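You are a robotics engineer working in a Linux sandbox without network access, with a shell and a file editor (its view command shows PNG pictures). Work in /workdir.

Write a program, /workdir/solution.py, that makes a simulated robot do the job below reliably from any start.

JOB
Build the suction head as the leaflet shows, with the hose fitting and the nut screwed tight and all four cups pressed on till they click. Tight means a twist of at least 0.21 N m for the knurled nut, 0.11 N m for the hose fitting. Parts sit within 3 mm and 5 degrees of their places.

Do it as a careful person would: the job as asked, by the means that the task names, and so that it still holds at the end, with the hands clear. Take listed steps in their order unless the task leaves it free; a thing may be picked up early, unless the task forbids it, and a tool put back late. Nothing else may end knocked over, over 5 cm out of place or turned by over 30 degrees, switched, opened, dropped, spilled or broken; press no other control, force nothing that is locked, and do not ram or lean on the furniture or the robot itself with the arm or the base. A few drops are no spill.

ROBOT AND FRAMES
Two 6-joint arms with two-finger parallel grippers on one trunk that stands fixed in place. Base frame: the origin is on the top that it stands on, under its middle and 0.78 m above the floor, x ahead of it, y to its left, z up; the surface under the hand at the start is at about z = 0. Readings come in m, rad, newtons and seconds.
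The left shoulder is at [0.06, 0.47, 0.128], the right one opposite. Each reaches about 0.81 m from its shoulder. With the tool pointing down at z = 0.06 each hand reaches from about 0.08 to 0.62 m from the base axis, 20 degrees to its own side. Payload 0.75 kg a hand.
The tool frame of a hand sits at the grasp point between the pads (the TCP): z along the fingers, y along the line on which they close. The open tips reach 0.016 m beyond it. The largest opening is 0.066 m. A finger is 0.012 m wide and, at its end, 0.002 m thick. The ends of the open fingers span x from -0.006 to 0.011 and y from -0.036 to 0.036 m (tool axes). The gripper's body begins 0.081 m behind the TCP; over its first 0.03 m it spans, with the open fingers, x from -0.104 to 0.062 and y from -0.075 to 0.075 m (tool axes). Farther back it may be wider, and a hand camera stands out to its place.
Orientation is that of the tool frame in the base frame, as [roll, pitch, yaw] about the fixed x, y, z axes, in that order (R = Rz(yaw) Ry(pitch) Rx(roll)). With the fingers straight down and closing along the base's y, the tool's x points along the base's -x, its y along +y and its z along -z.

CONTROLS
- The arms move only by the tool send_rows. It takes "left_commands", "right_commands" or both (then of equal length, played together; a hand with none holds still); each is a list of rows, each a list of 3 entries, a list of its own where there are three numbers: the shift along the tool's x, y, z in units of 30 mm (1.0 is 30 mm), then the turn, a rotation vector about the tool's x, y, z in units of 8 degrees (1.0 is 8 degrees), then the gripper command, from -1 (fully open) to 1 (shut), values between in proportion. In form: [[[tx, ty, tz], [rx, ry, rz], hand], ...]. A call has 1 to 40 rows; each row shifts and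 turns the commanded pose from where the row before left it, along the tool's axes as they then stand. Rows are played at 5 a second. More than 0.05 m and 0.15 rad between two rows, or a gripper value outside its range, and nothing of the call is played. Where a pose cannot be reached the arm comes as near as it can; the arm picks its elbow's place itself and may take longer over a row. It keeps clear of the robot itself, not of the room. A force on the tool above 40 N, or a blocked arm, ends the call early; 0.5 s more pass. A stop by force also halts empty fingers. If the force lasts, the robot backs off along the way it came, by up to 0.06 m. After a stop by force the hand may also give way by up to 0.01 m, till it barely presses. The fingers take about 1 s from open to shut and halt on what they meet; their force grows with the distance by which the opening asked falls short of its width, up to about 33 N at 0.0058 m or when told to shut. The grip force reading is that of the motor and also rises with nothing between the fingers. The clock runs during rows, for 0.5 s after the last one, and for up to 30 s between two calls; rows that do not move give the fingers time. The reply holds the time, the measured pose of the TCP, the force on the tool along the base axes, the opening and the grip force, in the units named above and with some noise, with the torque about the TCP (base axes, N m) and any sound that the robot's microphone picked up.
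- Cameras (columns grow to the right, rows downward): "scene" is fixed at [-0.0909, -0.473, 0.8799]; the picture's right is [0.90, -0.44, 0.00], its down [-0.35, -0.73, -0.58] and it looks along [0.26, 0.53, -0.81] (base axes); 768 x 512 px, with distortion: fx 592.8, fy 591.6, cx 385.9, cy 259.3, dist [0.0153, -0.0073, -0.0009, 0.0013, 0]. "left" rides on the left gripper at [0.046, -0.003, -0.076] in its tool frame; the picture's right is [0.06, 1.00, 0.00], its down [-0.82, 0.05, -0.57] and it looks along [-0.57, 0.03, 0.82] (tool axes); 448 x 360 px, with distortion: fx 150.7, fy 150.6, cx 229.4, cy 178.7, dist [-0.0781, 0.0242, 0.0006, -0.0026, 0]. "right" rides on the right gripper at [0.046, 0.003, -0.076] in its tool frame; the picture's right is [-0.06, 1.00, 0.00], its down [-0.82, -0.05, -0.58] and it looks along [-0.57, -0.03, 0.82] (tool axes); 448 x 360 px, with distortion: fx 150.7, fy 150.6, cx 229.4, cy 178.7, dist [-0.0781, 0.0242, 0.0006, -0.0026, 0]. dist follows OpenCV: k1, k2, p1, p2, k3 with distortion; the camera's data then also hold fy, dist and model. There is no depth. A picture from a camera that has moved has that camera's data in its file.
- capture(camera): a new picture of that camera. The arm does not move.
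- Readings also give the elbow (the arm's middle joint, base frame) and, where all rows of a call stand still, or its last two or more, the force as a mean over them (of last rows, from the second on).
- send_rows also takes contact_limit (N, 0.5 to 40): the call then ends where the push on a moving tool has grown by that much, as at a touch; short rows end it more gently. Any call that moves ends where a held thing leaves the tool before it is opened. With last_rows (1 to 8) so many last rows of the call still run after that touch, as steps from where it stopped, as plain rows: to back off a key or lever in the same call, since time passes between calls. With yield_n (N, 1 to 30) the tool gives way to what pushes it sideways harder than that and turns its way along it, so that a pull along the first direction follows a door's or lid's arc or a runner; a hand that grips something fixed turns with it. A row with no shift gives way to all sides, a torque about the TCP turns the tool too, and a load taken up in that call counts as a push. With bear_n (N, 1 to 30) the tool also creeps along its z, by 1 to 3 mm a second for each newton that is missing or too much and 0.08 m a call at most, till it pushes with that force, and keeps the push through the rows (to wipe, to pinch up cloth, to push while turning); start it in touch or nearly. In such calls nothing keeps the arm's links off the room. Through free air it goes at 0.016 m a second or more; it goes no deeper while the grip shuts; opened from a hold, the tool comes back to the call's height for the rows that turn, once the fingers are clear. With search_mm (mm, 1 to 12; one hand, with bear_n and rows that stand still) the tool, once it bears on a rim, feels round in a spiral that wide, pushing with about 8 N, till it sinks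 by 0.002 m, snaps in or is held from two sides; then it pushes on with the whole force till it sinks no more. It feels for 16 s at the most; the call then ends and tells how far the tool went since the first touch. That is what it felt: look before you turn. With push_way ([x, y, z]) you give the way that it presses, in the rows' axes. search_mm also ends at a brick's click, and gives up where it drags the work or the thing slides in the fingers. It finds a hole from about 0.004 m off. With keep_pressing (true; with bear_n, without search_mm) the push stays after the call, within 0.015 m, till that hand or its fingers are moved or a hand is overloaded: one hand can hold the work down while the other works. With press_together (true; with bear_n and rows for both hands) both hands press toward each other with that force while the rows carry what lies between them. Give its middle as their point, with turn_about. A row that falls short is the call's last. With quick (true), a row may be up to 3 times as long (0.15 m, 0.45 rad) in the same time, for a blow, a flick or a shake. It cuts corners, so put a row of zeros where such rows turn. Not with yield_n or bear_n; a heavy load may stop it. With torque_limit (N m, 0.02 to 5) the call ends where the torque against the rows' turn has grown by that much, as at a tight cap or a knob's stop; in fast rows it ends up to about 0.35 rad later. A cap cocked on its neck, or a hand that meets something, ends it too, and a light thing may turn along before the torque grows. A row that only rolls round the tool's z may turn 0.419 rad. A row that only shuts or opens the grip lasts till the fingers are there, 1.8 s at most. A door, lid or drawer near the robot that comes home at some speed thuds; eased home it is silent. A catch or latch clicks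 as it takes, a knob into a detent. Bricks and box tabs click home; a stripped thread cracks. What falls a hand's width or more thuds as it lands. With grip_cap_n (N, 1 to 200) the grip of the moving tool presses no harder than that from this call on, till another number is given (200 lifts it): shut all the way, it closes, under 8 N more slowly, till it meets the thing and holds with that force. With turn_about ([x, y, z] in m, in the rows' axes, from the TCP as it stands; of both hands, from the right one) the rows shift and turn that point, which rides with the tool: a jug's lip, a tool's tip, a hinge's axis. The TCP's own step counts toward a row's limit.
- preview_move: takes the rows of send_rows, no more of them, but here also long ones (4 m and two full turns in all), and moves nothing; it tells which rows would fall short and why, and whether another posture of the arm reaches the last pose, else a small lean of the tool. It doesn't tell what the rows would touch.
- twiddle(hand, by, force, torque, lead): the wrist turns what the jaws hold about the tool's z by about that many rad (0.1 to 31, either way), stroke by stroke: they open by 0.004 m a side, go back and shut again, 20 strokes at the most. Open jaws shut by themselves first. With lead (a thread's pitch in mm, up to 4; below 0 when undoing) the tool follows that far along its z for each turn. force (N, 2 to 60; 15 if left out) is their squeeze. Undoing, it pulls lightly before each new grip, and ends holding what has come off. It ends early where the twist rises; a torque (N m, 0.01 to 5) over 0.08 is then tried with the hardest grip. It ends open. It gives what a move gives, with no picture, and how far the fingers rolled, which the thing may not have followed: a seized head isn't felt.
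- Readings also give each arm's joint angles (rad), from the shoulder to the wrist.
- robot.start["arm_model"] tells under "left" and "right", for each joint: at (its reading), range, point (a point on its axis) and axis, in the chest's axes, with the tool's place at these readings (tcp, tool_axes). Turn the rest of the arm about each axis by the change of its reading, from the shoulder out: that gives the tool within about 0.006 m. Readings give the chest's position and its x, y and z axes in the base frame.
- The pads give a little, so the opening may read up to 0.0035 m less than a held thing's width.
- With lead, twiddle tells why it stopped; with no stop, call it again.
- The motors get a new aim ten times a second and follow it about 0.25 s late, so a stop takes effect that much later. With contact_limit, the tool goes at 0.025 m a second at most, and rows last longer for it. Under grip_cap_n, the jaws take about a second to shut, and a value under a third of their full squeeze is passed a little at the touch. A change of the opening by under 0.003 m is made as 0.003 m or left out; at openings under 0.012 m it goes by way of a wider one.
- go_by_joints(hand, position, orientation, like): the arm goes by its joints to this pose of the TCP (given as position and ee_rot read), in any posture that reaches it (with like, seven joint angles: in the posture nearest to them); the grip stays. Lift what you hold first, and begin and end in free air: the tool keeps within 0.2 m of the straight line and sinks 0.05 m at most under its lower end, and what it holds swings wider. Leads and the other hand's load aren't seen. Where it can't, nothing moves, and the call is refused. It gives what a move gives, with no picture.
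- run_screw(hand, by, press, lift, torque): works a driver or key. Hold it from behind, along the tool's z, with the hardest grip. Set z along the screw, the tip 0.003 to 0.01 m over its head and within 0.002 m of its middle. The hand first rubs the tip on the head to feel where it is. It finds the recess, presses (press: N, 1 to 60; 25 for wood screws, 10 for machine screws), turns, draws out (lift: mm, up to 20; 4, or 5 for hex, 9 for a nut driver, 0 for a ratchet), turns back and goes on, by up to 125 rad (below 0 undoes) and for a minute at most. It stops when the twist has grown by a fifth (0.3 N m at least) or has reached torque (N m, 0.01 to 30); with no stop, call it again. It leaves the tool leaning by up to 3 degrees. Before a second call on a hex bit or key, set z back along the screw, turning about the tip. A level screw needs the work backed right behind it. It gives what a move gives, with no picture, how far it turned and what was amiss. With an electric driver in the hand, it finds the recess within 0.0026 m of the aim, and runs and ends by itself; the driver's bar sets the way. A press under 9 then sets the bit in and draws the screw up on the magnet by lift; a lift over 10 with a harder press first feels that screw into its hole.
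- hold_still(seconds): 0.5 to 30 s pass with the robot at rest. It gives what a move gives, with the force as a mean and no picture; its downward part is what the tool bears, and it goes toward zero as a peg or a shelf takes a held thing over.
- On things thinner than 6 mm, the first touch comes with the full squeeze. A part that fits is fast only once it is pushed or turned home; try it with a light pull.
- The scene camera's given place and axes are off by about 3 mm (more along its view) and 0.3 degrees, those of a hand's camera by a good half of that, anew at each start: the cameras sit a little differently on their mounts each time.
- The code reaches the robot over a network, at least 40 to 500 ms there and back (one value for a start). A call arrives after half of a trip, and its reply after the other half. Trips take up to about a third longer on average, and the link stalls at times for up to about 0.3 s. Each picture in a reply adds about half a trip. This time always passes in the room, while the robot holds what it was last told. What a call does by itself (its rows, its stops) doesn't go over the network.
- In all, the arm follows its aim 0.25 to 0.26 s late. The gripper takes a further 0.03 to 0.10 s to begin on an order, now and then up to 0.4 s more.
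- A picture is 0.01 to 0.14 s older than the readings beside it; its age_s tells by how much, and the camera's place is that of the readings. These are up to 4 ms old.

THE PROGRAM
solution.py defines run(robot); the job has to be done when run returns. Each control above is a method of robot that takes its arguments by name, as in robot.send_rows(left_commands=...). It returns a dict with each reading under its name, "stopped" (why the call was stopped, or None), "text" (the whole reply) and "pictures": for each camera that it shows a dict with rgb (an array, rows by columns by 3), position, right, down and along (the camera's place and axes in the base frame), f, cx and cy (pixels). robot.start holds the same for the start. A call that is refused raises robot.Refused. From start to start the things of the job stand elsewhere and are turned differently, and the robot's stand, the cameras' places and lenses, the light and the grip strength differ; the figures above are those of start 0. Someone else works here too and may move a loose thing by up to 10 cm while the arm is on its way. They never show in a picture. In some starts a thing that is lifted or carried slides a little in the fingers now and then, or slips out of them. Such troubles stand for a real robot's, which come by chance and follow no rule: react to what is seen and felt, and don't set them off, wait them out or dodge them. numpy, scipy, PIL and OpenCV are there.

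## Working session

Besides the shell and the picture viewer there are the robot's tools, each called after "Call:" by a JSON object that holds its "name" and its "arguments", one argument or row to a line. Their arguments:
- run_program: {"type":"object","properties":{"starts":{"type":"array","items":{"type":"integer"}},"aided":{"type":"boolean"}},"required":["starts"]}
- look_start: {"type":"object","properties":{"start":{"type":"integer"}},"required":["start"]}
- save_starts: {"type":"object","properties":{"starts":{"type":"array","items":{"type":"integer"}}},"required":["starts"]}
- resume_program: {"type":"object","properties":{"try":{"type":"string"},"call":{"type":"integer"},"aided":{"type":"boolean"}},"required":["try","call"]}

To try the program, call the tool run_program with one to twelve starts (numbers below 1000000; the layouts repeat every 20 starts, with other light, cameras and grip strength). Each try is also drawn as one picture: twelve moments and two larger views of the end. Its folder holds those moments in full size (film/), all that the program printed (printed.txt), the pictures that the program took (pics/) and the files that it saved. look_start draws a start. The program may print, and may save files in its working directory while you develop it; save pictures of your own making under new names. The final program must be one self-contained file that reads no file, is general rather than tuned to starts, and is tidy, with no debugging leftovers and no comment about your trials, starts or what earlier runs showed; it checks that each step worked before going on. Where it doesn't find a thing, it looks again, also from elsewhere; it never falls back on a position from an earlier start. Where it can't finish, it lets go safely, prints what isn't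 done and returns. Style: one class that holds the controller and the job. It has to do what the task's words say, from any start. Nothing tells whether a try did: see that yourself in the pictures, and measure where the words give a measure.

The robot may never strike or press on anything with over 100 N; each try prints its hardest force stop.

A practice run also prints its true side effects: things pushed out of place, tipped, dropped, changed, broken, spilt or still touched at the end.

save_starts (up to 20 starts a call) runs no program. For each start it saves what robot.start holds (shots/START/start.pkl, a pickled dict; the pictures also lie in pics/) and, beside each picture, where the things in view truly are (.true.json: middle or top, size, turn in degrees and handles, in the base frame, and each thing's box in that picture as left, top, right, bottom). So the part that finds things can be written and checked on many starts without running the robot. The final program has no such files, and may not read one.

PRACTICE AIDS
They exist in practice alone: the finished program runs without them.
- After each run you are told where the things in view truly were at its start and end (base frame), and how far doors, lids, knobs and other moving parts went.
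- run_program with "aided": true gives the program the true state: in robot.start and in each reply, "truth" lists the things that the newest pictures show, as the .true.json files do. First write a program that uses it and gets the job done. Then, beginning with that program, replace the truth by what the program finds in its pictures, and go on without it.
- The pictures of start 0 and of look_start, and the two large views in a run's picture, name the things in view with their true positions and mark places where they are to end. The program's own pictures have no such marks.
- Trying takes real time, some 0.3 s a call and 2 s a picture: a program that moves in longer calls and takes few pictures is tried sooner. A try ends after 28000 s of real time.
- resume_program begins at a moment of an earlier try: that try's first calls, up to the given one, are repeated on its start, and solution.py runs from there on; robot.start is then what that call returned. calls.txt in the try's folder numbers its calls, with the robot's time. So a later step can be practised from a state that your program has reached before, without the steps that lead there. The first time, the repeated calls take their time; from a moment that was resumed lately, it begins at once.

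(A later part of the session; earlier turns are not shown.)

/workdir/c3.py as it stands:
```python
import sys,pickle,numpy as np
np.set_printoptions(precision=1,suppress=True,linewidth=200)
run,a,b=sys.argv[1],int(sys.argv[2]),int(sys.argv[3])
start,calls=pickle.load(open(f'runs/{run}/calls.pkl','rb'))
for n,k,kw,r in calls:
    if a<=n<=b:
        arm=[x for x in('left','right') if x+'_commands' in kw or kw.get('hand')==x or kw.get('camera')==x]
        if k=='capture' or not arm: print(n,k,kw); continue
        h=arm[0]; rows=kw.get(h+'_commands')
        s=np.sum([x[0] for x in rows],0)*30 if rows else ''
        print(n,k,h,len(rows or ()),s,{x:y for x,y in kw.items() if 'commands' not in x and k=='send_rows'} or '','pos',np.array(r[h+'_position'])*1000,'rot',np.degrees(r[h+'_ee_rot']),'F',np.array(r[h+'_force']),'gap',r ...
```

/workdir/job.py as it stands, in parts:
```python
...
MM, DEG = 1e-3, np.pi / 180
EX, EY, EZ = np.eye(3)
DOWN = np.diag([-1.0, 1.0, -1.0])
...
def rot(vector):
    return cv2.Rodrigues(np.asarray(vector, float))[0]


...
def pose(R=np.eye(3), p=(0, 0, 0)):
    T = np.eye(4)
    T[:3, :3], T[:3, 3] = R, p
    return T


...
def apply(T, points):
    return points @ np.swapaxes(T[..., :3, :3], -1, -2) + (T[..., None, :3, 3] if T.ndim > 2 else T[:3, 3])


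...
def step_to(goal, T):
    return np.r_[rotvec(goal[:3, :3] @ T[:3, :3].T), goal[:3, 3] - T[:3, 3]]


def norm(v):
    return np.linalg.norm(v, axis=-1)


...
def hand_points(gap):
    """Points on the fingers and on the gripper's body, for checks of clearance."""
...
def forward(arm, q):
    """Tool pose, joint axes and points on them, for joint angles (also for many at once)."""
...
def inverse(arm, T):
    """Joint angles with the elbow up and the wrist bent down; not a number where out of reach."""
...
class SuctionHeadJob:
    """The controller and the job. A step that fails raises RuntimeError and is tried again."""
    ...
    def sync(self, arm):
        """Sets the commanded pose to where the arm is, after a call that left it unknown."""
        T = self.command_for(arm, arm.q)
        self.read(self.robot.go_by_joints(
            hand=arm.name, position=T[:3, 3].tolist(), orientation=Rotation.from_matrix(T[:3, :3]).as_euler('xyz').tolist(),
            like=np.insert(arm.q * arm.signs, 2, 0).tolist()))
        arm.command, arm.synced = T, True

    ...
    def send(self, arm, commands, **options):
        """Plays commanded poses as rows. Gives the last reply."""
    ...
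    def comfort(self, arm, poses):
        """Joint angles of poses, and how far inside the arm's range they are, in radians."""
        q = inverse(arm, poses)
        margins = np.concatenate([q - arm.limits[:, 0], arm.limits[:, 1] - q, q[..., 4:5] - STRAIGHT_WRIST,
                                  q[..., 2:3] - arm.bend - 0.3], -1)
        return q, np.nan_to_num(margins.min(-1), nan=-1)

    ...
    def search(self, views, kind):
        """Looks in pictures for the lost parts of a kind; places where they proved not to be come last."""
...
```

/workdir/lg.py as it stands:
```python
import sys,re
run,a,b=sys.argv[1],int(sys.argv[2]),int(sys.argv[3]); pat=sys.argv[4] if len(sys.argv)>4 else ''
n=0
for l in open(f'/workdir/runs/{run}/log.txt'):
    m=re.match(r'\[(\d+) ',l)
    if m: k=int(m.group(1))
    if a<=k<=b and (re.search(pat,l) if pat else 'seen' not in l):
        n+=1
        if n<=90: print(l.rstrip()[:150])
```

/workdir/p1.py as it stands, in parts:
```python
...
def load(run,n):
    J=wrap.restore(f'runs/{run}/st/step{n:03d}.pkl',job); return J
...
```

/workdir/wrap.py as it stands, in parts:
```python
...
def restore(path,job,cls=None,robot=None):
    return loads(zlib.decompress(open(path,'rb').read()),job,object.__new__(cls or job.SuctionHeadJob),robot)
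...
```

```bash
cd /workdir; cat src/c_find.py src/c_parts.py
```

```text
    # ------------------------------------------------------------ finding the large things

    def take_white(self, view):
        """Takes the colour of the board's wood, beside which all other colours are judged."""
        if self.board.lost:
            view.camera.wood = np.median(tint(view.image)[view.clear], 0) + WOOD_ON_TABLE
        else:
            xs, ys = np.meshgrid(np.linspace(-0.12, 0.12, 12), np.linspace(-0.32, 0.32, 30))
            points = apply(self.where(self.board), np.c_[xs.ravel(), ys.ravel(), np.full(xs.size, self.board_top)])
            points = points[self.visible(view, self.board, points)]
            if len(points) > 25:
                pixels = project(view.lens, apply(inv(self.where(view.camera)), points))
                view.camera.wood = np.median(tint(sample(view.image, pixels[None]), 0.1)[0], 0)
        view.wood = view.camera.wood

    def rectangles(self, view, size, height, colour, yaws):
        """The best places (x, y, yaw) of a level rectangle, by its edges and by what it holds."""
        cell, count, middle = 4 * MM, 300, np.array([0.3, 0.0])
        axis = (np.arange(count) - count / 2) * cell
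        points = np.stack([*np.meshgrid(axis + middle[0], axis + middle[1]), np.full((count, count), height)], -1)
        local = apply(inv(self.where(view.camera)), points)
        pixels = np.where(local[..., 2:] > 0, project(view.lens, local), -9)
        top = sample(blur(np.sqrt(view.image), 0.8), pixels)
        known = sample(view.clear.astype(np.float32), pixels)
        inner = (sample(colour, pixels) - 0.35) * known
        known = cv2.erode(known, np.ones((3, 3)))
        long, wide = np.round(np.array(size) / cell / 2).astype(int)
        found = []
        for yaw in yaws:
            M = cv2.getRotationMatrix2D((count / 2, count / 2), yaw / DEG, 1)
            colours, holds, valid = (cv2.warpAffine(a, M, (count, count)) for a in (top, inner, known))
            gx, gy = (cv2.transform(cv2.Sobel(colours, -1, a, 1 - a) ** 2, np.ones((1, 3))) for a in (1, 0))
            ends = cv2.blur(cv2.dilate(valid * gx / (gx + 3 * gy + 0.04), np.ones((1, 2))), (2, 2 * wide))
            sides = cv2.blur(cv2.dilate(valid * gy / (gy + 3 * gx + 0.04), np.ones((2, 1))), (2 * long, 2))
            score = (np.roll(ends, long, 1) + np.roll(ends, -long, 1)) / 6 + cv2.blur(holds, (2 * long, 2 * wide))
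            score += (np.roll(sides, wide, 0) + np.roll(sides, -wide, 0)) / 3
            _, best, _, at = cv2.minMaxLoc(score)
            found.append((best, *(middle + (cv2.invertAffineTransform(M) @ [*at, 1] - count / 2) * cell), yaw))
        places = []
        for _, x, y, yaw in sorted(found, reverse=True):
            if all(norm(np.array([x - a, y - b])) > 0.02 or abs(np.sin(yaw - c)) > 0.12 for a, b, c in places):
                places.append((x, y, yaw))
        return places[:3]

    def hole_contrast(self, view, thing):
        """How much more the picture changes at the thing's holes than beside them."""
        holes = np.array([(x, 0, 0) for x in BORES + (PORT,)]) * MM
        spots = np.vstack([ring(0, 0, 0, r, 8)[:, :3] for r in (2, 4.5)])
        T, back = self.where(thing), inv(self.where(view.camera))
        grey = [sample(view.image, project(view.lens, apply(back @ T, holes[:, None] + spots + side * 14 * MM * EY))).mean(2)
                for side in (-1, 0, 1)]
        plain = (grey[0] + grey[2]).mean(1, keepdims=True) / 2
        contrast = np.minimum(abs(grey[1] - plain).mean(1) / (plain[:, 0] + 0.02), 0.3) / 0.3
        return (contrast * self.visible(view, thing, apply(T, holes))).mean()

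    def find_slab(self, view, thing, heights, sigma):
        """Searches a picture for the board, block, gasket or plate. Gives the share of its edges that match."""
        form = dict(board=BOARD, block=BLOCK, gasket=GASKET, plate=PLATE)[thing.kind]
        size, centre = np.ptp(form, axis=1) * MM, np.array([np.mean(form[0]), 0, form[2][1]]) * MM
        self.take_white(view)
        colour = likeness(view.image, view.wood, thing.kind) * ~self.covered(view, [self.backdrop])
        yaws = np.arange(-8, 9) * DEG if thing is self.board else np.arange(0, 180, 3) * DEG
        before, best = (self.x.copy(), self.P.copy(), thing.parent, thing.base, thing.lost), None
        parent = None if thing is self.board else self.board
        for height in heights:
            for x, y, yaw in self.rectangles(view, size[:2], height, colour, yaws):
                for half_turn in (0, np.pi) if thing is self.block else (0,):
                    T = pose(rot(EZ * (yaw + half_turn)), [x, y, height]) @ pose(p=-centre)
                    self.x, self.P = before[0].copy(), before[1].copy()
                    self.put(thing, parent, inv(self.where(parent)) @ T, sigma)
                    (count, share), = self.fit(view, [thing])
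                    merit = share * np.sqrt(count / len(thing.shape.edges))
                    if thing is self.block:
                        merit += 0.3 * self.hole_contrast(view, thing)
                        merit -= 0.3 * (self.block_ready and T[:3, 0] @ thing.misses[-1][:3, 0] < 0)
                    if best is None or merit > best[0]:
                        best = merit, (self.x, self.P, thing.parent, thing.base, False)
        self.x, self.P, thing.parent, thing.base, thing.lost = best[1] if best[0] > 0.3 else before
        return best[0]

    def covered(self, view, things):
        back = inv(self.where(view.camera))
        return silhouette(view, [apply(back @ self.where(t), piece.points) for t in things for piece in t.shape.pieces])

    # ------------------------------------------------------------ finding the small parts

    def patches(self, views, kind, point, ignore=()):
        """The surroundings of a point in those views that show it, the nearest first."""
        result = []
        for view in views:
            C = self.where(self.board) @ view.eye
            local = apply(inv(C), point)
            pixel = project(view.lens, local)
            half = int(12 + 70 * MM * view.lens.fx / max(local[2], 0.05))
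            low = np.maximum(np.round(pixel).astype(int) - half, 0)
            crop = np.s_[low[1]:low[1] + 2 * half, low[0]:low[0] + 2 * half]
            if local[2] > 0.04 and within(view.clear, pixel + [[0, 0], [-6, 0], [6, 0], [0, -6]]).any():
                image, clear = view.image[crop], view.clear[crop]
                lens = Record(**{**vars(view.lens), 'cx': view.lens.cx - low[0], 'cy': view.lens.cy - low[1]})
                others = [(t.shape, inv(self.where(t))) for t in self.things if t not in ignore]
                others = [(form, back) for form, back in others
                          if hides(form, apply(back, C[:3, 3]), apply(back, point + AROUND), 4 * MM).any()]
                result.append(Record(back=inv(C), eye=C[:3, 3], lens=lens, clear=clear, others=others, image=image,
                                     scale=view.lens.fx / norm(local), fields={},
                                     field=edge_field(image, likeness(image, view.wood, kind)) * clear[..., None]))
        return sorted(result, key=lambda patch: -patch.scale)[:5]

    @staticmethod
    def evidence(patch, form, T, poses, sigma):
        """How many pixels of edge a patch shows where a part would have them, for poses near T; and of how many."""
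        points, normals, side = outline(form, apply(inv(T), patch.eye))
        world = apply(T, points)
        pixels = project(patch.lens, apply(patch.back, world))
        seen = within(patch.clear, pixels)
        for other, back in patch.others:
            seen &= ~hides(other, apply(back, patch.eye), apply(back, world), -0.5 * MM)
        if not seen.any():
            return np.zeros(len(poses)), 0
        points, normals, side, pixels = points[seen], normals[seen], side[seen], pixels[seen]
        tangents = np.cross(unit(apply(inv(T), patch.eye) - points), normals)
        along = (project(patch.lens, apply(patch.back @ T, points + 0.1 * MM * tangents)) - pixels) * 25
        nx, ny = (unit(along)[:, ::-1] * [-1, 1]).T
        weights = norm(along)[:, None] * np.c_[nx * nx - ny * ny, 2 * nx * ny, side * nx, side * ny]
        if sigma not in patch.fields:
            patch.fields[sigma] = blur(patch.field, sigma) if sigma else patch.field
        found = sample(patch.fields[sigma], project(patch.lens, apply(patch.back @ poses, points)))
        return np.einsum('npc,pc->n', found, weights), norm(along) @ (1 + abs(side))

    def match(self, patches, form, T, sigma, rounds, ignore=None):
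        """Searches round a pose for the one that fits best; sigma is given in the part's own axes.

        Unless ignore is None the part has to rest on something. Gives the evidence, its share and the pose.
        """
        chance = np.random.default_rng(0)
        middle = (form.low + form.high) / 2
        root = sigma if sigma.ndim > 1 else np.diag(sigma)
        mean, cover, best = np.zeros(6), np.eye(6), T
        for width in rounds + (None,):
            tries = chance.multivariate_normal(mean, cover, 160) if width is not None else mean[None]
            steps = tries @ root.T
            poses = np.tile(np.eye(4), (len(tries), 1, 1))
            poses[:, :3, :3] = Rotation.from_rotvec(steps[:, :3]).as_matrix() @ T[:3, :3]
            poses[:, :3, 3] = apply(T, middle) + steps[:, 3:] - poses[:, :3, :3] @ middle
            found = [self.evidence(patch, form, best, poses, width and round(width * MM * patch.scale, 1)) for patch in patches]
            total = sum(f[1] for f in found) + 1e-9
            merit = sum(f[0] for f in found) - 0.003 * total * (tries ** 2).sum(1)
            if ignore is not None:
                merit -= 0.015 * total * np.maximum(abs(self.clearance(poses, form.skin, ignore)) / MM - 1, 0)
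            if width is None:
                return merit[0] - 0.15 * total, merit[0] / total, poses[0]
            elite = tries[np.argsort(-merit)[:16]]
            mean, cover = elite[:8].mean(0), 0.15 * cover + np.cov(elite.T) + 0.01 ** 2 * np.eye(6)
            step = root @ mean
            best = moved(T @ pose(p=middle), step) @ pose(p=-middle)

    def fit_part(self, views, kind, point, ignore, guess=None, reach=5.0):
        """The pose of a part whose colour is seen at a point, out of all ways in which it can stand or lie."""
        form = SHAPES[kind]
        patches = self.patches(views, kind, point, ignore)
        middle = (form.coloured.low + form.coloured.high) / 2
        starts = [] if guess is None else [guess]
        for tilt in form.rests:
            for yaw in range(0, 360, 30) if tilt % 180 else (0, 30) if kind == 'fitting' else (0,):
                T = pose(rot(EZ * yaw * DEG) @ rot(EY * tilt * DEG))
                starts.append(self.dropped(form, shifted(T, point - apply(T, middle)), ignore))
        tries = []
        for T in starts:
            upright = abs(T[2, 2]) > 0.9999
            sigma = spread([0, 0, 10] if upright else 10, [reach, reach, 3])
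            tries.append((self.match(patches[:3], form, T, sigma, (3, 2), ignore), upright))
        results = []
        for (_, _, T), upright in sorted(tries, key=lambda t: -t[0][0] * (1 + t[1]))[:4]:
            if upright:
                T, sigma = self.dropped(form, T, ignore), spread([0, 0, 10], [2, 2, 0])
            else:
                sigma = spread(7, 3)
            merit, share, T = self.match(patches, form, T, sigma, (2, 1.5, 1, 0, 0, 0), ignore)
            results.append((merit * (1.12 if upright else 1), share, T))
        return max(results, key=lambda result: result[0])

    def dropped(self, form, T, ignore):
        """A pose raised or lowered till the part rests on what is under it."""
        poses = np.array([shifted(T, EZ * (z - apply(T, form.skin)[:, 2].min())) for z in np.arange(0, 0.08, MM)])
        points = form.skin * [0.3, 0.3, 1] if abs(T[2, 2]) > 0.9999 else form.skin
        return poses[np.argmax(self.clearance(poses, points, ignore) > -0.3 * MM)]

    def spots(self, views, kind, known):
        """Places where the views agree on the colour of a kind of part, apart from the known things."""
        axes = np.arange(0.0, 0.62, 4 * MM), np.arange(-0.56, 0.56, 4 * MM)
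        heights = (0.012, 0.022, 0.034, 0.05)
        grid = np.stack(np.meshgrid(*axes, heights), -1).reshape(len(axes[1]), -1, 3)
        found, count = 0, 1.0
        for view in views:
            back = inv(self.where(self.board) @ view.eye)
            local = apply(back, grid)
            pixels = np.where(local[..., 2:] > 0.03, project(view.lens, local), -9)
            hulls = [apply(back @ self.where(t), p.points) for t in known for p in t.shape.pieces]
            valid = (view.clear & ~silhouette(view, hulls, 2)).astype(np.float32)
            colour = likeness(view.image, view.wood, kind) * valid
            found += sample(blur(cv2.dilate(colour, np.ones((3, 3))), 1), pixels)
            count += sample(valid, pixels)
        volume = blur((found / count).reshape(len(axes[1]), len(axes[0]), -1), 0.8 if kind == 'fitting' else 1.5)
        volume -= 2 * blur(volume, 8) * (kind == 'nut')
        best = volume.max(2)
        rows, columns = np.nonzero((best == cv2.dilate(best, np.ones((9, 9)))) & (best > 0.04))
        order = np.argsort(-best[rows, columns])
        cells, result = np.stack(np.meshgrid(*axes), -1), []
        for r, c in zip(rows[order][:12], columns[order][:12]):
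            level = volume[r, c].argmax()
            labels = cv2.connectedComponents((volume[..., level] > 0.4 * best[r, c]).view(np.uint8))[1]
            blob = (labels == labels[r, c]) & (norm(cells - cells[r, c]) < 1.1 * SHAPES[kind].high[2])
            result.append((np.r_[np.average(cells[blob], 0, best[blob]), heights[level]], best[r, c]))
        return result
```

```bash
cd /workdir; python3 c3.py 030_start66 300 313 | cut -c1-200; python3 lg.py 030_start66 290 352 | cut -c1-140 | head -50; ls runs/030_start66/film | head -20; cat mont.py
```

```text
300 capture {'camera': 'right'}
301 send_rows right 6 [-0.7  0.7 19.8]  pos [ 369.3 -133.9   57.2] rot [-176.1   -0.4  -88.5] F [1.8 2.6 3.8] gap 0.0574  
302 send_rows right 6 [ 1.1  1.6 12.1]  pos [ 367.7 -135.8   44.8] rot [-176.8   -1.1  -88.4] F [0.  0.8 3.6] gap 0.0574  
303 capture {'camera': 'right'}
304 send_rows right 6 [-0.3  0.4  7.9]  pos [ 368.1 -135.3   37.2] rot [-176.7   -1.   -88.3] F [1.9 0.9 4.6] gap 0.0574  
305 send_rows right 6 [0.2 0.5 4.5]  pos [ 368.3 -135.6   32.6] rot [-177.    -1.   -88.3] F [ 0.  -0.3  4.5] gap 0.0574  
306 send_rows right 6 [0.  0.5 3.1]  pos [ 368.6 -135.    30.9] rot [-176.9   -0.8  -88.3] F [1.6 1.5 5.5] gap 0.0574  
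307 send_rows right 2 [-1.8 -1.7 -5.8]  pos [ 368.3 -136.1   31. ] rot [-177.    -1.   -88.3] F [-3.7 -4.4  0. ] gap 0.0574  
308 send_rows right 2 [0. 0. 0.] {'grip_cap_n': 200} pos [ 368.1 -135.4   30.7] rot [-177.1   -0.9  -88.4] F [4.9 5.1 5. ] gap 0.0438  
309 capture {'camera': 'right'}
310 send_rows right 6 [  0.1  -3.2 -47.9]  pos [ 366.3 -138.8   64.1] rot [-178.    -2.1  -88.5] F [ 0.2  0.7 -8.1] gap 0.0438  
311 send_rows right 10 [-95.7 179.7 -55.5]  pos [185.8 -39.3 115.7] rot [-177.1   -0.5  -89.8] F [0.6 0.7 0.7] gap 0.0 stopped in row 10 (right hand): the held thing lef 
312 hold_still {'seconds': 0.5}
313 send_rows right 2 [0. 0. 0.]  pos [185.2 -39.7 115.9] rot [-177.2   -0.6  -89.8] F [-1.4 -8.5 -2.4] gap 0.0121  
[292 522s]    shows stem 310 0.69 [ 0.3 -1.2  0. ]
[293 523s] STEP lay on the clamp plate cpu 31
[298 534s] fetch plate right 2.59 0.0
[306 548s] reach plate right error [-4.9  0.2  1.1 -0.9 -0.9 -1.6]
[308 550s] take plate gap 0.0438 centred by 0.31
[309 550s]    load plate [ 3.2 -0.1 18.8] [-0.3 -0.2]
[309 550s]    truth plate [ 0.8 -0.6 -0.3] tilt 0 est 0
[311 556s]    send_rows stopped in row 10 (right hand): the held thing left the tool
[311 556s] TROUBLE the plate slipped out of the fingers
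[312 557s] STEP recover cpu 32
[317 565s] seek plate scene 0.82 [177.6 -45.3   5. ]
[321 574s]    refit plate 95 0.28
[321 574s] make sure plate False False
[323 578s] seek plate scene 0.83 [177.7 -45.4   4.5]
[346 610s] STEP lay on the clamp plate cpu 35
[350 617s] TROUBLE the plate cannot be brought to its place
[351 619s] STEP recover cpu 35
00_0s.png
01_33s.png
02_87s.png
03_126s.png
04_181s.png
05_278s.png
06_393s.png
07_542s.png
08_660s.png
09_715s.png
10_772s.png
11_827s.png
import sys
from PIL import Image
def mont(files,out,cols=2,scale=1.0,crop=None):
    ims=[Image.open(f).convert('RGB') for f in files]
    if crop: ims=[i.crop(crop) for i in ims]
    ims=[i.resize((int(i.width*scale),int(i.height*scale)),Image.LANCZOS) for i in ims]
    w=max(i.width for i in ims);h=max(i.height for i in ims)
    rows=(len(ims)+cols-1)//cols
    M=Image.new('RGB',(w*cols,h*rows))
    for k,i in enumerate(ims): M.paste(i,((k%cols)*w,(k//cols)*h))
    M.save(out)
```

```bash
cd /workdir; python3 c3.py 030_start61 136 146 | cut -c1-200;python3 c3.py 030_start61 600 608 | cut -c1-260;  python3 c3.py 030_start64 518 526 | cut -c1-200; python3 - <<'E'
import pickle
s,c=pickle.load(open('runs/030_start71/calls.pkl','rb'))
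for n,k,kw,r in c:
    if n in (42,): print(r['text'][:1500])
s,c=pickle.load(open('runs/030_start66/calls.pkl','rb'))
for n,k,kw,r in c:
    if n in (311,): print(r['text'][:1500])
E
```

```text
136 send_rows left 6 [ 0.2 -0.5 12.2]  pos [414.6  99.6  45.5] rot [178.4   1.6  90.8] F [-4.1  4.6  0.8] gap 0.0601  
137 capture {'camera': 'left'}
138 send_rows left 6 [-1.2 -0.1  6.5]  pos [415.7  97.5  37.8] rot [178.1   1.9  90.8] F [ 4.  -5.6  3.1] gap 0.0601  
139 send_rows left 6 [ 0.  -0.6  3. ]  pos [415.4  97.5  37.4] rot [178.2   1.9  90.8] F [-2.4  2.9  2. ] gap 0.0601  
140 send_rows left 6 [ 0.1 -0.5  4.2]  pos [415.9  96.4  33.7] rot [178.1   2.   90.8] F [ 1.2 -1.1  4.2] gap 0.0601  
141 send_rows left 2 [-0.1  1.4 -4.6]  pos [415.9  96.6  33.5] rot [178.1   1.9  90.8] F [ 3.  -4.   2.6] gap 0.0601  
142 send_rows left 2 [0. 0. 0.] {'grip_cap_n': 14} pos [415.7  96.4  32.2] rot [178.    2.1  90.9] F [ 3.6 -2.3  1.6] gap 0.0457  
143 capture {'camera': 'left'}
144 send_rows left 6 [ -2.4   2.3 -47.9]  pos [413.   99.3  67.2] rot [179.1   1.   90.6] F [-7.6  7.8 -2.2] gap 0.0097 stopped in row 5 (left hand): the held thing left  
145 hold_still {'seconds': 0.5}
146 send_rows left 2 [0. 0. 0.]  pos [413.2  98.9  67.2] rot [179.1   1.1  90.7] F [ 4.3 -5.1  2.1] gap 0.0119  
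600 send_rows right 10 [306.2 -50.4  86.6]  pos [ 207.5 -328.5   54.9] rot [ 179.9    1.5 -105. ] F [4.  5.6 0.1] gap 0.0659  
601 capture {'camera': 'right'}
602 send_rows right 3 [ -4.9 -73.9  -0.7]  pos [ 278.3 -339.1   54.3] rot [-179.     1.5  -90.6] F [-6.  -3.6  1.3] gap 0.0659  
603 capture {'camera': 'right'}
604 send_rows right 16 [ 86.5  37.9 -27.9]  pos [ 242.3 -387.8   63.4] rot [176.9  53.4 -98. ] F [ 0.5 -0.8  3.2] gap 0.0428  
605 capture {'camera': 'right'}
606 send_rows right 6 [16.1 -1.  11.6]  pos [ 243.  -387.3   53.4] rot [177.   53.6 -97.9] F [0.8 0.4 4.7] gap 0.0428  
607 hold_still {'seconds': 0.5}
608 send_rows right 2 [0. 0. 0.]  pos [ 242.9 -387.4   53. ] rot [177.4  53.6 -97.6] F [ 1.1 -0.7  3.3] gap 0.0551  
518 send_rows left 6 [-2.5  0.2  3.1]  pos [108.8 176.3  18.2] rot [-174.4  -38.4   -1.5] F [1.5 2.3 3.1] gap 0.0276  
519 send_rows left 6 [-1.9 -0.1  2.6]  pos [109.  176.6  15.4] rot [-174.1  -38.3   -1.6] F [-0.5 -1.   4.4] gap 0.0276  
520 send_rows left 2 [ 0.6  1.3 -3.7]  pos [108.9 176.8  15.2] rot [-174.1  -38.3   -1.6] F [ 1.1 -0.9  0.5] gap 0.0276  
521 send_rows left 2 [0. 0. 0.] {'grip_cap_n': 200} pos [109.  176.8  15.3] rot [-174.2  -38.3   -1.4] F [-0.3 -6.4 -0.2] gap 0.0085  
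522 capture {'camera': 'left'}
523 send_rows left 6 [ 29.6  -3.4 -37.7]  pos [108.9 179.8  52.7] rot [-173.1  -38.3   -2.3] F [-0.6 -2.5 -0.6] gap 0.0 stopped in row 5 (left hand): the held thing left  
524 hold_still {'seconds': 0.5}
525 send_rows left 2 [0. 0. 0.]  pos [108.8 180.   52.6] rot [-173.   -38.3   -2.3] F [-1.  -1.1 -1.1] gap 0.012  
526 send_rows left 6 [ 36.   -5.5 -45.2]  pos [109.1 180.8 103.9] rot [-172.   -38.5   -3.1] F [ 0.9 -0.4 -7.2] gap 0.012  
clock: 77.6
left_position: [0.2672, 0.4671, 0.238]
left_ee_rot: [-3.134, 0.031, 2.78]
left_force: [3.4, -1.0, 1.4]
left_ft_torque: [0.1, -0.13, 0.03]
left_finger_gap: 0.066
left_finger_force: 0.0
left_joint angles: [-0.002, -0.522, 0.0, 2.026, 0.017, 1.611, -0.363]
left_elbow: [-0.0381, 0.47, 0.418]
right_position: [0.1951, -0.2707, 0.0547]
right_ee_rot: [2.948, -0.525, 0.892]
right_force: [-2.7, 1.4, 5.6]
right_ft_torque: [-0.26, 0.03, -0.23]
right_finger_gap: 0.0399
right_finger_force: 0.1
right_joint angles: [1.283, -0.422, 0.0, 2.731, -0.778, 0.546, -2.08]
right_elbow: [0.0399, -0.5362, 0.4261]
right hand out of reach, approached as far as the arm can: row 5 (row 5: the arm would meet the robot's body; short by 0.004 m and 0.0 rad)
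right joints allow a turn about the tool's z of: [5.061, -0.873]
chest position: [0.0001, -0.0, 0.128]
chest axes: [[1.0, 0.0, 0.0], [0.0, 1.0, 0.0], [0.0, 0.0, 1.0]]
clock: 555.8
left_position: [0.2595, 0.4596, 0.2366]
left_ee_rot: [-3.08, 0.03, 2.862]
left_force: [1.0, -0.3, 1.9]
left_ft_torque: [-0.03, 0.14, -0.01]
left_finger_gap: 0.0275
left_finger_force: 0.0
left_joint angles: [-0.016, -0.536, 0.0, 2.042, 0.068, 1.627, -0.291]
left_elbow: [-0.042, 0.4681, 0.4161]
right_position: [0.1858, -0.0393, 0.1157]
right_ee_rot: [-3.091, -0.009, -1.567]
right_force: [0.6, 0.7, 0.7]
right_ft_torque: [0.14, 0.02, -0.02]
right_finger_gap: 0.0
right_finger_force: 25.8
right_joint angles: [1.309, 0.344, 0.0, 1.48, -0.054, 1.312, -0.251]
right_elbow: [0.1011, -0.318, 0.3901]
right joints allow a turn about the tool's z of: [3.316, -2.793]
chest position: [-0.0, -0.0001, 0.1282]
chest axes: [[1.0, 0.0, 0.0], [0.0, 1.0, 0.0], [0.0, 0.0, 1.0]]
stopped in row 10 (right hand): the held thing left the tool; the commanded pose is now the measured one
```

```bash
cd /workdir; cat > solution.py <<'E'
import sys,pickle; sys.path.insert(0,'/workdir')
import numpy as np, job
from job import *
def run(robot):
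    J=SuctionHeadJob(robot); arm=J.arms[1]; J.sync(arm)
    J.send(arm,[pose(DOWN,[0.36,-0.40,0.14])]*2)
    rng=np.random.default_rng(0); out=[]
    for k in range(150):
        bearing=rng.uniform(-10,80)*DEG; u=rot(EZ*bearing)[:,0]
        yaw=rng.uniform(-150,150)*DEG+bearing; z=rng.choice([0.02,0.05,0.09])
        tilt=rng.uniform(0,55)*DEG; a=bearing+np.pi/2+rng.uniform(-100,100)*DEG+np.pi
        R=rot(tilt*np.array([np.cos(a),np.sin(a),0]))@rot(EZ*yaw)@DOWN
        S=arm.shoulder*[1,1,0]
        poses=[pose(R,S+u*0.36+EZ*z)]+[pose(R,S+u*r+EZ*z) for r in np.arange(0.35,0.09,-0.008)]
        if J.comfort(arm,poses[0])[1]<0.05: continue
        rows=[];C=arm.command
        for T in poses:
            s=step_to(T,C); rows.append([(s[3:]@C[:3,:3]/0.03).tolist(),(s[:3]@C[:3,:3]/(8*DEG)).tolist(),-0.2]); C=T
        try: r=robot.preview_move(right_commands=rows)
        except robot.Refused as e: print('REF',e); continue
        out.append((poses,r['text']))
        if len(out)<3: print(r['text'][:900]); print('--')
    pickle.dump((arm.shoulder,out),open('probe.pkl','wb'))
E
```

```text
(no output)
```

Call:
{"name": "run_program", "arguments": {
  "starts": [0]
}}

```text
start 0: the program ran to its end; ended at 14 s after 139 calls; force stops 0; side effects: none; picture: runs/032_start0/film.png
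truly, at the start (base frame, m): manifold block middle [0.228, -0.022, 0.037], turned -90.0 degrees; fibre gasket middle [0.363, 0.148, 0.016], turned -90.0 degrees; clamp plate middle [0.364, -0.102, 0.018], turned -90.0 degrees; cup stem middle [0.155, 0.266, 0.012], turned -152.0 degrees; cup stem middle [0.29, 0.349, 0.034], turned -143.0 degrees; cup stem middle [0.164, -0.005, 0.034], turned -14.0 degrees; cup stem middle [0.294, -0.024, 0.034], turned -139.0 degrees; bellows cup middle [0.307, 0.083, 0.019], turned 64.0 degrees; bellows cup middle [0.171, -0.293, 0.019], turned 78.0 degrees; bellows cup middle [0.305, -0.191, 0.019], turned -17.0 degrees; bellows cup middle [0.207, -0.175, 0.019], turned 96.0 degrees; knurled nut middle [0.276, 0.286, 0.016], turned -76.0 degrees; hose fitting middle [0.297, -0.293, 0.017], turned -164.0 degrees; suction kit board middle [0.288, 0.023, 0.012], turned -90.0 degrees; letter a middle [0.59, -0.314, 0.072], turned -11.0 degrees; suction head leaflet middle [0.525, 0.225, 0.133], turned -90.0 degrees
truly, at the end (base frame, m): manifold block middle [0.228, -0.022, 0.037], turned -90.0 degrees; fibre gasket middle [0.363, 0.148, 0.016], turned -90.0 degrees; clamp plate middle [0.364, -0.102, 0.018], turned -90.0 degrees; cup stem middle [0.155, 0.266, 0.012], turned -152.0 degrees; cup stem middle [0.29, 0.349, 0.034], turned -143.0 degrees; cup stem middle [0.164, -0.005, 0.034], turned -14.0 degrees; cup stem middle [0.294, -0.024, 0.034], turned -139.0 degrees; bellows cup middle [0.307, 0.083, 0.019], turned 64.0 degrees; bellows cup middle [0.171, -0.293, 0.019], turned 78.0 degrees; bellows cup middle [0.305, -0.191, 0.019], turned -17.0 degrees; bellows cup middle [0.207, -0.175, 0.019], turned 96.0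 degrees; knurled nut middle [0.276, 0.286, 0.016], turned -76.0 degrees; hose fitting middle [0.297, -0.293, 0.017], turned -164.0 degrees; suction kit board middle [0.288, 0.023, 0.012], turned -90.0 degrees; letter a middle [0.59, -0.314, 0.072], turned -11.0 degrees; letter w middle [0.609, -0.384, 0.072], turned -101.0 degrees
right hand would fall short: row 24, 25, 26, 27, 28, 29, 30, 31, 32, 33, 34 (row 24: the arm would meet the robot's body; short by 0.008 m and 0.0 rad; no clear posture reaches the last pose from here)
--
right hand would fall short: row 29, 30, 31, 32, 33, 34 (row 29: the arm would meet the robot's body; short by 0.008 m and 0.0 rad; no clear posture reaches the last pose from here)
--
```

```bash
cd /workdir; cat > pr1.py <<'E'
import pickle,re,numpy as np,job,wrap
from job import *
np.set_printoptions(precision=0,suppress=True,linewidth=200)
S,out=pickle.load(open('runs/032_start0/probe.pkl','rb'))
J=wrap.restore('runs/030_start71/st/step001.pkl',job); arm=J.arms[1]
pts=hand_points(0.04); rows=[]
why={}
for poses,t in out:
    m=re.search(r'row (\d+): ([^;]*);',t)
    why[m.group(2) if m else t[:40]]=why.get(m.group(2) if m else t[:40],0)+1
    if not m or 'body' not in m.group(2): continue
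    k=int(m.group(1))-1
    if k<1: continue
    T=poses[k]; w=apply(T,pts); q=inverse(arm,T); _,_,jp=forward(arm,q)
    d=norm(w[:,:2]-S[:2]); i=d.argmin()
    a,b=jp[1],jp[2]; tt=np.clip((w-a)@(b-a)/((b-a)@(b-a)),0,1); du=norm(w-a-tt[:,None]*(b-a)); j=du.argmin()
    dt=norm(w[:,:2]).min()
    rows.append((d[i]*1e3,w[i,2]*1e3,*(pts[i]*1e3),du[j]*1e3,dt*1e3,*(q/DEG)))
print(why)
rows=np.array(sorted(rows)); print('d z px py pz dupper dtrunk q'); print(rows[::3]); print(rows[-8:])
E
python3 pr1.py
```

```text
{"the arm would meet the robot's body": 127, 'joint 6 at its end (1 is at the shoulder)': 9, "the arm can't take that pose from this posture": 1}
d z px py pz dupper dtrunk q
[[   4.  205. -104.  -75. -133.   23.  292.   89.  -41.  154.  -23.   69.  164.]
 [   6.  147.  -76.   75.  -79.   16.  314.   60.  -50.  157.  -17.   69. -111.]
 [  24.  174.   62.  -75. -133.   41.  444.  -32.  -43.  161.   42.   67.   14.]
 [  33.  166.  -76.  -75.  -79.   46.  414.   -4.  -41.  151.    4.   69.  121.]
 [  36.  218.   62.   75. -133.   50.  272.   60.  -42.  152.   -4.   68.  -37.]
 [  38.  184.    7.   75. -133.   57.  347.    8.  -53.  159.   17.   55. -100.]
 [  38.  178.   62.   75. -133.   50.  391.   -9.  -31.  158.   27.   60.  -68.]
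 [  40.  222.   62.  -50. -133.   59.  330.   58.  -46.  155.  -15.   73.   36.]
 [  44.  191.    7.   75. -133.   62.  348.   31.  -50.  157.  -11.   56.  -72.]
 [  45.   98. -104.   75.  -79.   49.  306.   33.  -20.  155.   -2.   45. -131.]
 [  49.  178.   34.   75. -133.   59.  364.   57.  -26.  161.  -51.   75.  -25.]
 [  51.   80. -104.   75.  -79.   53.  335.   26.  -24.  158.  -14.   42. -111.]
 [  51.  145.   62.  -50.  -79.   54.  407.  -21.  -40.  155.   26.   74.  -12.]
 [  53.   97.   62.  -75. -133.   61.  294.   68.  -22.  165.  -58.   33.  111.]
 [  55.  134.   62.   75. -133.   55.  260.   42.  -17.  159.   37.   50.  -93.]
 [  57.  185.   62.  -75. -133.   61.  414.    9.  -30.  155.  -13.   57.   50.]
 [  59.  183.  -76.  -75. -133.   59.  250.   75.  -28.  153.   -0.   55.  122.]
 [  60.  139.   62.   75. -133.   61.  359.   28.  -29.  159.  -39.   43.  -13.]
 [  61.  167.   62.  -25.  -79.   71.  363.   20.  -40.  152.   11.   72.    2.]
 [  63.  173. -104.  -75. -133.   62.  294.   61.  -11.  151.  -23.   55.  155.]
 [  64.  174.   62.    0. -133.   69.  424.  -17.  -38.  159.   14.   54.  -10.]
 [  65.  116.   62.  -75. -133.   65.  371.   18.  -25.  161.   17.   26.   40.]
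 [  65.  157.   62.  -25. -133.   71.  429.  -24.  -37.  161.   25.   50.  -17.]
 [  66.  145.  -76.  -75. -133.   67.  326.   42.  -22.  156.   -1.   42.  123.]
 [  66.  182.   62.   25. -133.   69.  291.   32.  -32.  158.   20.   61.  -32.]
 [  68.  177.   62.   75. -133.   72.  281.   51.  -29.  154.   -3.   52.  -63.]
 [  70.  109.   62.   75.  -79.   72.  292.   26.  -13.  153.   22.   54.  -72.]
 [  70.  176.  -49.  -75. -133.   74.  413.    3.  -30.  154.    1.   52.  112.]
 [  72.   93.   62.   25.  -79.   75.  234.   95.  -12.  157.  -38.   71.   52.]
 [  73.  132.  -49.  -75. -133.   72.  349.   16.  -26.  159.   43.   50.   62.]
 [  78.  164.   62.   75. -133.   80.  444.  -14.  -15.  155.   28.   54.  -59.]
 [  81.  122.    7.  -75. -133.   81.  430.  -24.  -25.  163.   63.   44.   24.]
 [  83.  178.   34.   75. -133.   90.  263.   60.  -26.  154.  -24.   54.  -57.]
 [  85.   22. -104.  -75.  -79.  101.  469.  -34.   -3.  155.   52.   56.   48.]
 [  86.  153.   62.  -75. -133.   88.  291.   46.  -19.  154.    1.   45.   67.]
 [  87.   74.    7.   75. -133.  101.  378.   33.  -14.  169. -103.   34.   18.]
 [  88.  129.   34.  -75. -133.   88.  237.   64.  -23.  159.   13.   30.   66.]
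 [  90.  119.    7.   75. -133.   90.  383.    8.  -24.  161.   -7.   23.  -83.]
 [  92.  119.  -49.   75. -133.   92.  243.   47.  -21.  159.   18.   25. -126.]
 [  97.  127.   34.   75.  -79.   97.  390.   -7.  -15.  148.   24.   65. -105.]
 [  98.  157.  -49.   75. -133.   99.  213.   54.  -14.  154.   31.   49. -132.]
 [ 103.  122.   62.   75.  -79.   94.  520.  -56.    8.  150.   44.   68.  -76.]
 [ 105.  117.    7.   75.  -79.  104.  334.   49.   -2.  147.  -38.   74.  -38.]]
[[  98.   96.   34.  -75.  -79.  101.  392.   37.    1.  148.  -38.   76.  133.]
 [  98.  157.  -49.   75. -133.   99.  213.   54.  -14.  154.   31.   49. -132.]
 [ 101.  122.    7.   75.  -79.  101.  462.  -38.  -16.  150.   29.   63. -124.]
 [ 103.  139.   62.   25. -133.  103.  321.   25.  -16.  158.   42.   45.  -49.]
 [ 103.  122.   62.   75.  -79.   94.  520.  -56.    8.  150.   44.   68.  -76.]
 [ 104.  112.   62.   50.  -79.   97.  299.   22.    1.  151.   38.   64.  -64.]
 [ 105.   98.   34.  -75.  -79.   97.  281.   30.    8.  149.   46.   68.   23.]
 [ 105.  117.    7.   75.  -79.  104.  334.   49.   -2.  147.  -38.   74.  -38.]]
```

```bash
cd /workdir; cat >> pr1.py <<'E'
print()
B=[];N=[]
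for poses,t in out:
    m=re.search(r'row (\d+): ([^;]*);',t)
    if not m or 'body' not in m.group(2) or int(m.group(1))<3: continue
    B.append(poses[int(m.group(1))-1])
B=np.array(B); q=inverse(arm,B); _,_,jp=forward(arm,q)
best=[]
for x in range(-80,81,10):
  for z in range(-220,-20,10):
    w=apply(B,np.array([[x,0,z]])*MM)[:,0]
    for name,d in (('axis',norm(w[:,:2]-S[:2])),('sh',norm(w-S))):
        best.append((d.std()*1e3,name,x,z,d.mean()*1e3,d.max()*1e3,d.min()*1e3))
for b in sorted(best)[:6]: print(b)
print(np.sort(q[:,2]/DEG))
E
python3 pr1.py | tail -12
```

```text
 [ 105.  117.    7.   75.  -79.  104.  334.   49.   -2.  147.  -38.   74.  -38.]]

(np.float64(17.42870038832199), 'sh', -10, -130, np.float64(158.53908892973266), np.float64(203.44782428252523), np.float64(107.41037719564748))
(np.float64(17.543978004369773), 'sh', -10, -120, np.float64(157.30372572941147), np.float64(207.0869695179682), np.float64(105.7491406256564))
(np.float64(17.763613282752974), 'sh', -10, -140, np.float64(160.34027997468465), np.float64(200.24240676352912), np.float64(109.95952671577707))
(np.float64(18.045646904334824), 'sh', -20, -130, np.float64(162.401347848953), np.float64(206.08467411423442), np.float64(101.65706683462341))
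(np.float64(18.098001659858284), 'sh', -10, -110, np.float64(156.6479064819176), np.float64(211.1374165868724), np.float64(103.66020391392931))
(np.float64(18.135213273973086), 'sh', -20, -120, np.float64(161.19804022238048), np.float64(204.36201574498006), np.float64(99.90020446011441))
[147. 147. 148. 148. 148. 149. 149. 150. 150. 150. 150. 150. 150. 151. 151. 151. 151. 151. 152. 152. 152. 152. 152. 152. 152. 153. 153. 153. 153. 153. 153. 154. 154. 154. 154. 154. 154. 154. 154.
 154. 154. 155. 155. 155. 155. 155. 155. 155. 155. 155. 155. 155. 155. 155. 155. 155. 156. 156. 156. 156. 156. 157. 157. 157. 157. 157. 157. 157. 157. 158. 158. 158. 158. 158. 158. 158. 158. 158.
 159. 159. 159. 159. 159. 159. 159. 159. 159. 159. 159. 160. 160. 160. 160. 160. 160. 160. 160. 160. 160. 160. 160. 161. 161. 161. 161. 161. 161. 161. 162. 162. 162. 163. 163. 163. 163. 164. 164.
 164. 165. 165. 166. 166. 167. 167. 169. 173. 174.]
```

```bash
cd /workdir; python3 c3.py 030_start67 66 84 | cut -c1-230; python3 - <<'E'
import pickle,numpy as np
np.set_printoptions(precision=2,suppress=True,linewidth=200)
s,c=pickle.load(open('runs/030_start67/calls.pkl','rb'))
for n,k,kw,r in c:
    if n in (75,): print(r['text'][600:1800]); print(np.array([x[0]+x[1] for x in kw['right_commands']])*[30,30,30,8,8,8])
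E
for s in 65 68 69; do echo $s; grep -n "move block\|take block" runs/030_start$s/log.txt; done
```

```text
66 send_rows right 6 [-0.1 -1.3 12.5]  pos [173.5   8.5  47.5] rot [177.7   1.1 116.2] F [0.8 1.5 4.1] gap 0.066  
67 capture {'camera': 'right'}
68 send_rows right 6 [ 0.1 -0.7  8.8]  pos [172.9   7.4  35.2] rot [178.2   2.2 116.2] F [-2.6 -7.9  1. ] gap 0.066  
69 send_rows right 6 [0.4 0.1 2.6]  pos [173.1   7.7  33.5] rot [178.    2.  116.2] F [0.2 3.8 2.7] gap 0.066  
70 send_rows right 6 [ 0.2 -0.1  3. ]  pos [173.    7.6  31.5] rot [178.    1.9 116.2] F [-1.4 -3.8  2.3] gap 0.066  
71 send_rows right 2 [-0.2  0.9 -4.8]  pos [172.9   7.6  31.4] rot [178.    1.9 116.2] F [ 0.5  1.2 -0.6] gap 0.066  
72 send_rows right 2 [0. 0. 0.] {'grip_cap_n': 200} pos [173.1   7.6  31.5] rot [178.    1.9 116.2] F [-0.1  1.4  0.2] gap 0.0559  
73 capture {'camera': 'right'}
74 send_rows right 6 [ -0.8   2.2 -47.9]  pos [171.    0.7  48.7] rot [-179.6    4.8  116.2] F [  1.8   8.9 -19.8] gap 0.0559  
75 send_rows right 29 [-37.  -31.9  23.3]  pos [175.7  -8.5  79.2] rot [-173.4    5.9  139.3] F [-0.4 -1.7 -5.5] gap 0.0559 stopped in row 8 (right hand): the force on the to 
76 hold_still {'seconds': 0.5}
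77 send_rows right 6 [ -4.9  -5.5 -47.1]  pos [174.8 -11.1 106.9] rot [-171.3    7.   139.3] F [  1.5   1.6 -16.8] gap 0.0559  
78 go_by_joints right 0   pos [174.7 -11.9 104.6] rot [-171.2    7.1  139.3] F [ 1.7  2.1 -5.6] gap 0.0559  
79 send_rows right 5 [20.6 15.1 50.5]  pos [172.1   3.   39. ] rot [179.6   3.1 116.3] F [  3.   13.  -10.5] gap 0.0559  
80 capture {'camera': 'right'}
81 send_rows right 6 [ 0.7 -0.5 12.1]  pos [172.3   4.8  38. ] rot [179.    3.  116.2] F [ -1.6 -11.1  -7.3] gap 0.0559  
82 send_rows right 6 [1.8 1.2 1.5]  pos [172.2   5.7  37.3] rot [178.8   2.8 116.2] F [-1.1 -8.6 -7. ] gap 0.0559  
83 capture {'camera': 'right'}
84 send_rows right 6 [1.8 0.9 2.3]  pos [172.1   7.3  33.7] rot [178.4   3.  116.1] F [ -2.9 -12.7  -6.5] gap 0.0559  
0.347]
right joints allow a turn about the tool's z of: [0.873, -5.061]
chest position: [0.0, -0.0001, 0.128]
chest axes: [[1.0, 0.0, -0.0001], [0.0, 1.0, 0.0], [0.0001, 0.0, 1.0]]
stops so far: 1, the hardest at 40 N
stopped in row 8 (right hand): the force on the tool passed its limit at 40 N (the readings are from after the stop); the commanded pose is now the measured one
[[ -6.02  -5.16   4.09   2.13  -2.7   -0.1 ]
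 [ -1.96  -0.13 -23.69   0.    -0.    -0.  ]
 [ -1.97  -0.13 -23.69   0.    -0.    -0.  ]
 [ -2.23   1.45   0.16   0.06   0.21  -7.73]
 [ -2.17   1.01   0.14   0.02   0.2   -6.96]
 [ -2.53   0.8    0.15  -0.01   0.22  -7.73]
 [ -2.35   0.39   0.12  -0.03   0.2   -6.95]
 [ -2.65   0.09   0.13  -0.07   0.21  -7.72]
 [ -2.37  -0.26   0.11  -0.09   0.18  -6.95]
 [ -2.57  -0.62   0.12  -0.12   0.18  -7.72]
 [ -2.21  -0.88   0.1   -0.13   0.15  -6.95]
 [ -2.3   -1.29   0.1   -0.17   0.14  -7.72]
 [ -1.88  -1.44   0.09  -0.17   0.1   -6.95]
 [ -1.87  -1.85   0.09  -0.2    0.09  -7.72]
 [ -1.43  -1.89   0.08  -0.19   0.05  -6.94]
 [ -1.3   -2.28   0.08  -0.22   0.03  -7.71]
 [ -0.86  -2.2    0.07  -0.2   -0.    -6.94]
 [ -0.64  -2.54   0.08  -0.22  -0.03  -7.71]
 [ -0.24  -2.34   0.06  -0.19  -0.05  -6.94]
 [  0.07  -2.61   0.07  -0.2   -0.09  -7.71]
 [  0.39  -2.32   0.06  -0.17  -0.1   -6.94]
 [  0.76  -2.49   0.06  -0.17  -0.14  -7.7 ]
 [  1.    -2.12   0.05  -0.13  -0.14  -6.93]
 [  1.26  -1.97   0.05  -0.11  -0.16  -6.93]
 [ -0.24  -0.28  16.15   0.    -0.    -0.  ]
 [ -0.24  -0.28  16.16   0.    -0.    -0.  ]
 [ -0.23  -0.28  16.16   0.    -0.    -0.  ]
 [ -0.23  -0.28  16.16   0.    -0.    -0.  ]
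 [  0.     0.     0.    -0.     0.    -0.  ]]
65
41:[33 66s] move block left 3.12 0.0 [309.  -10.4  38. ]
45:[44 85s] take block gap 0.0559 centred by -0.14
68
37:[33 63s] move block right 3.16 0.0 [275.5   5.   38. ]
41:[43 81s] take block gap 0.0558 centred by -0.24
69
38:[33 69s] move block right 3.11 0.0 [325.7   5.   38. ]
42:[43 87s] take block gap 0.0559 centred by -0.0655139434869368
```

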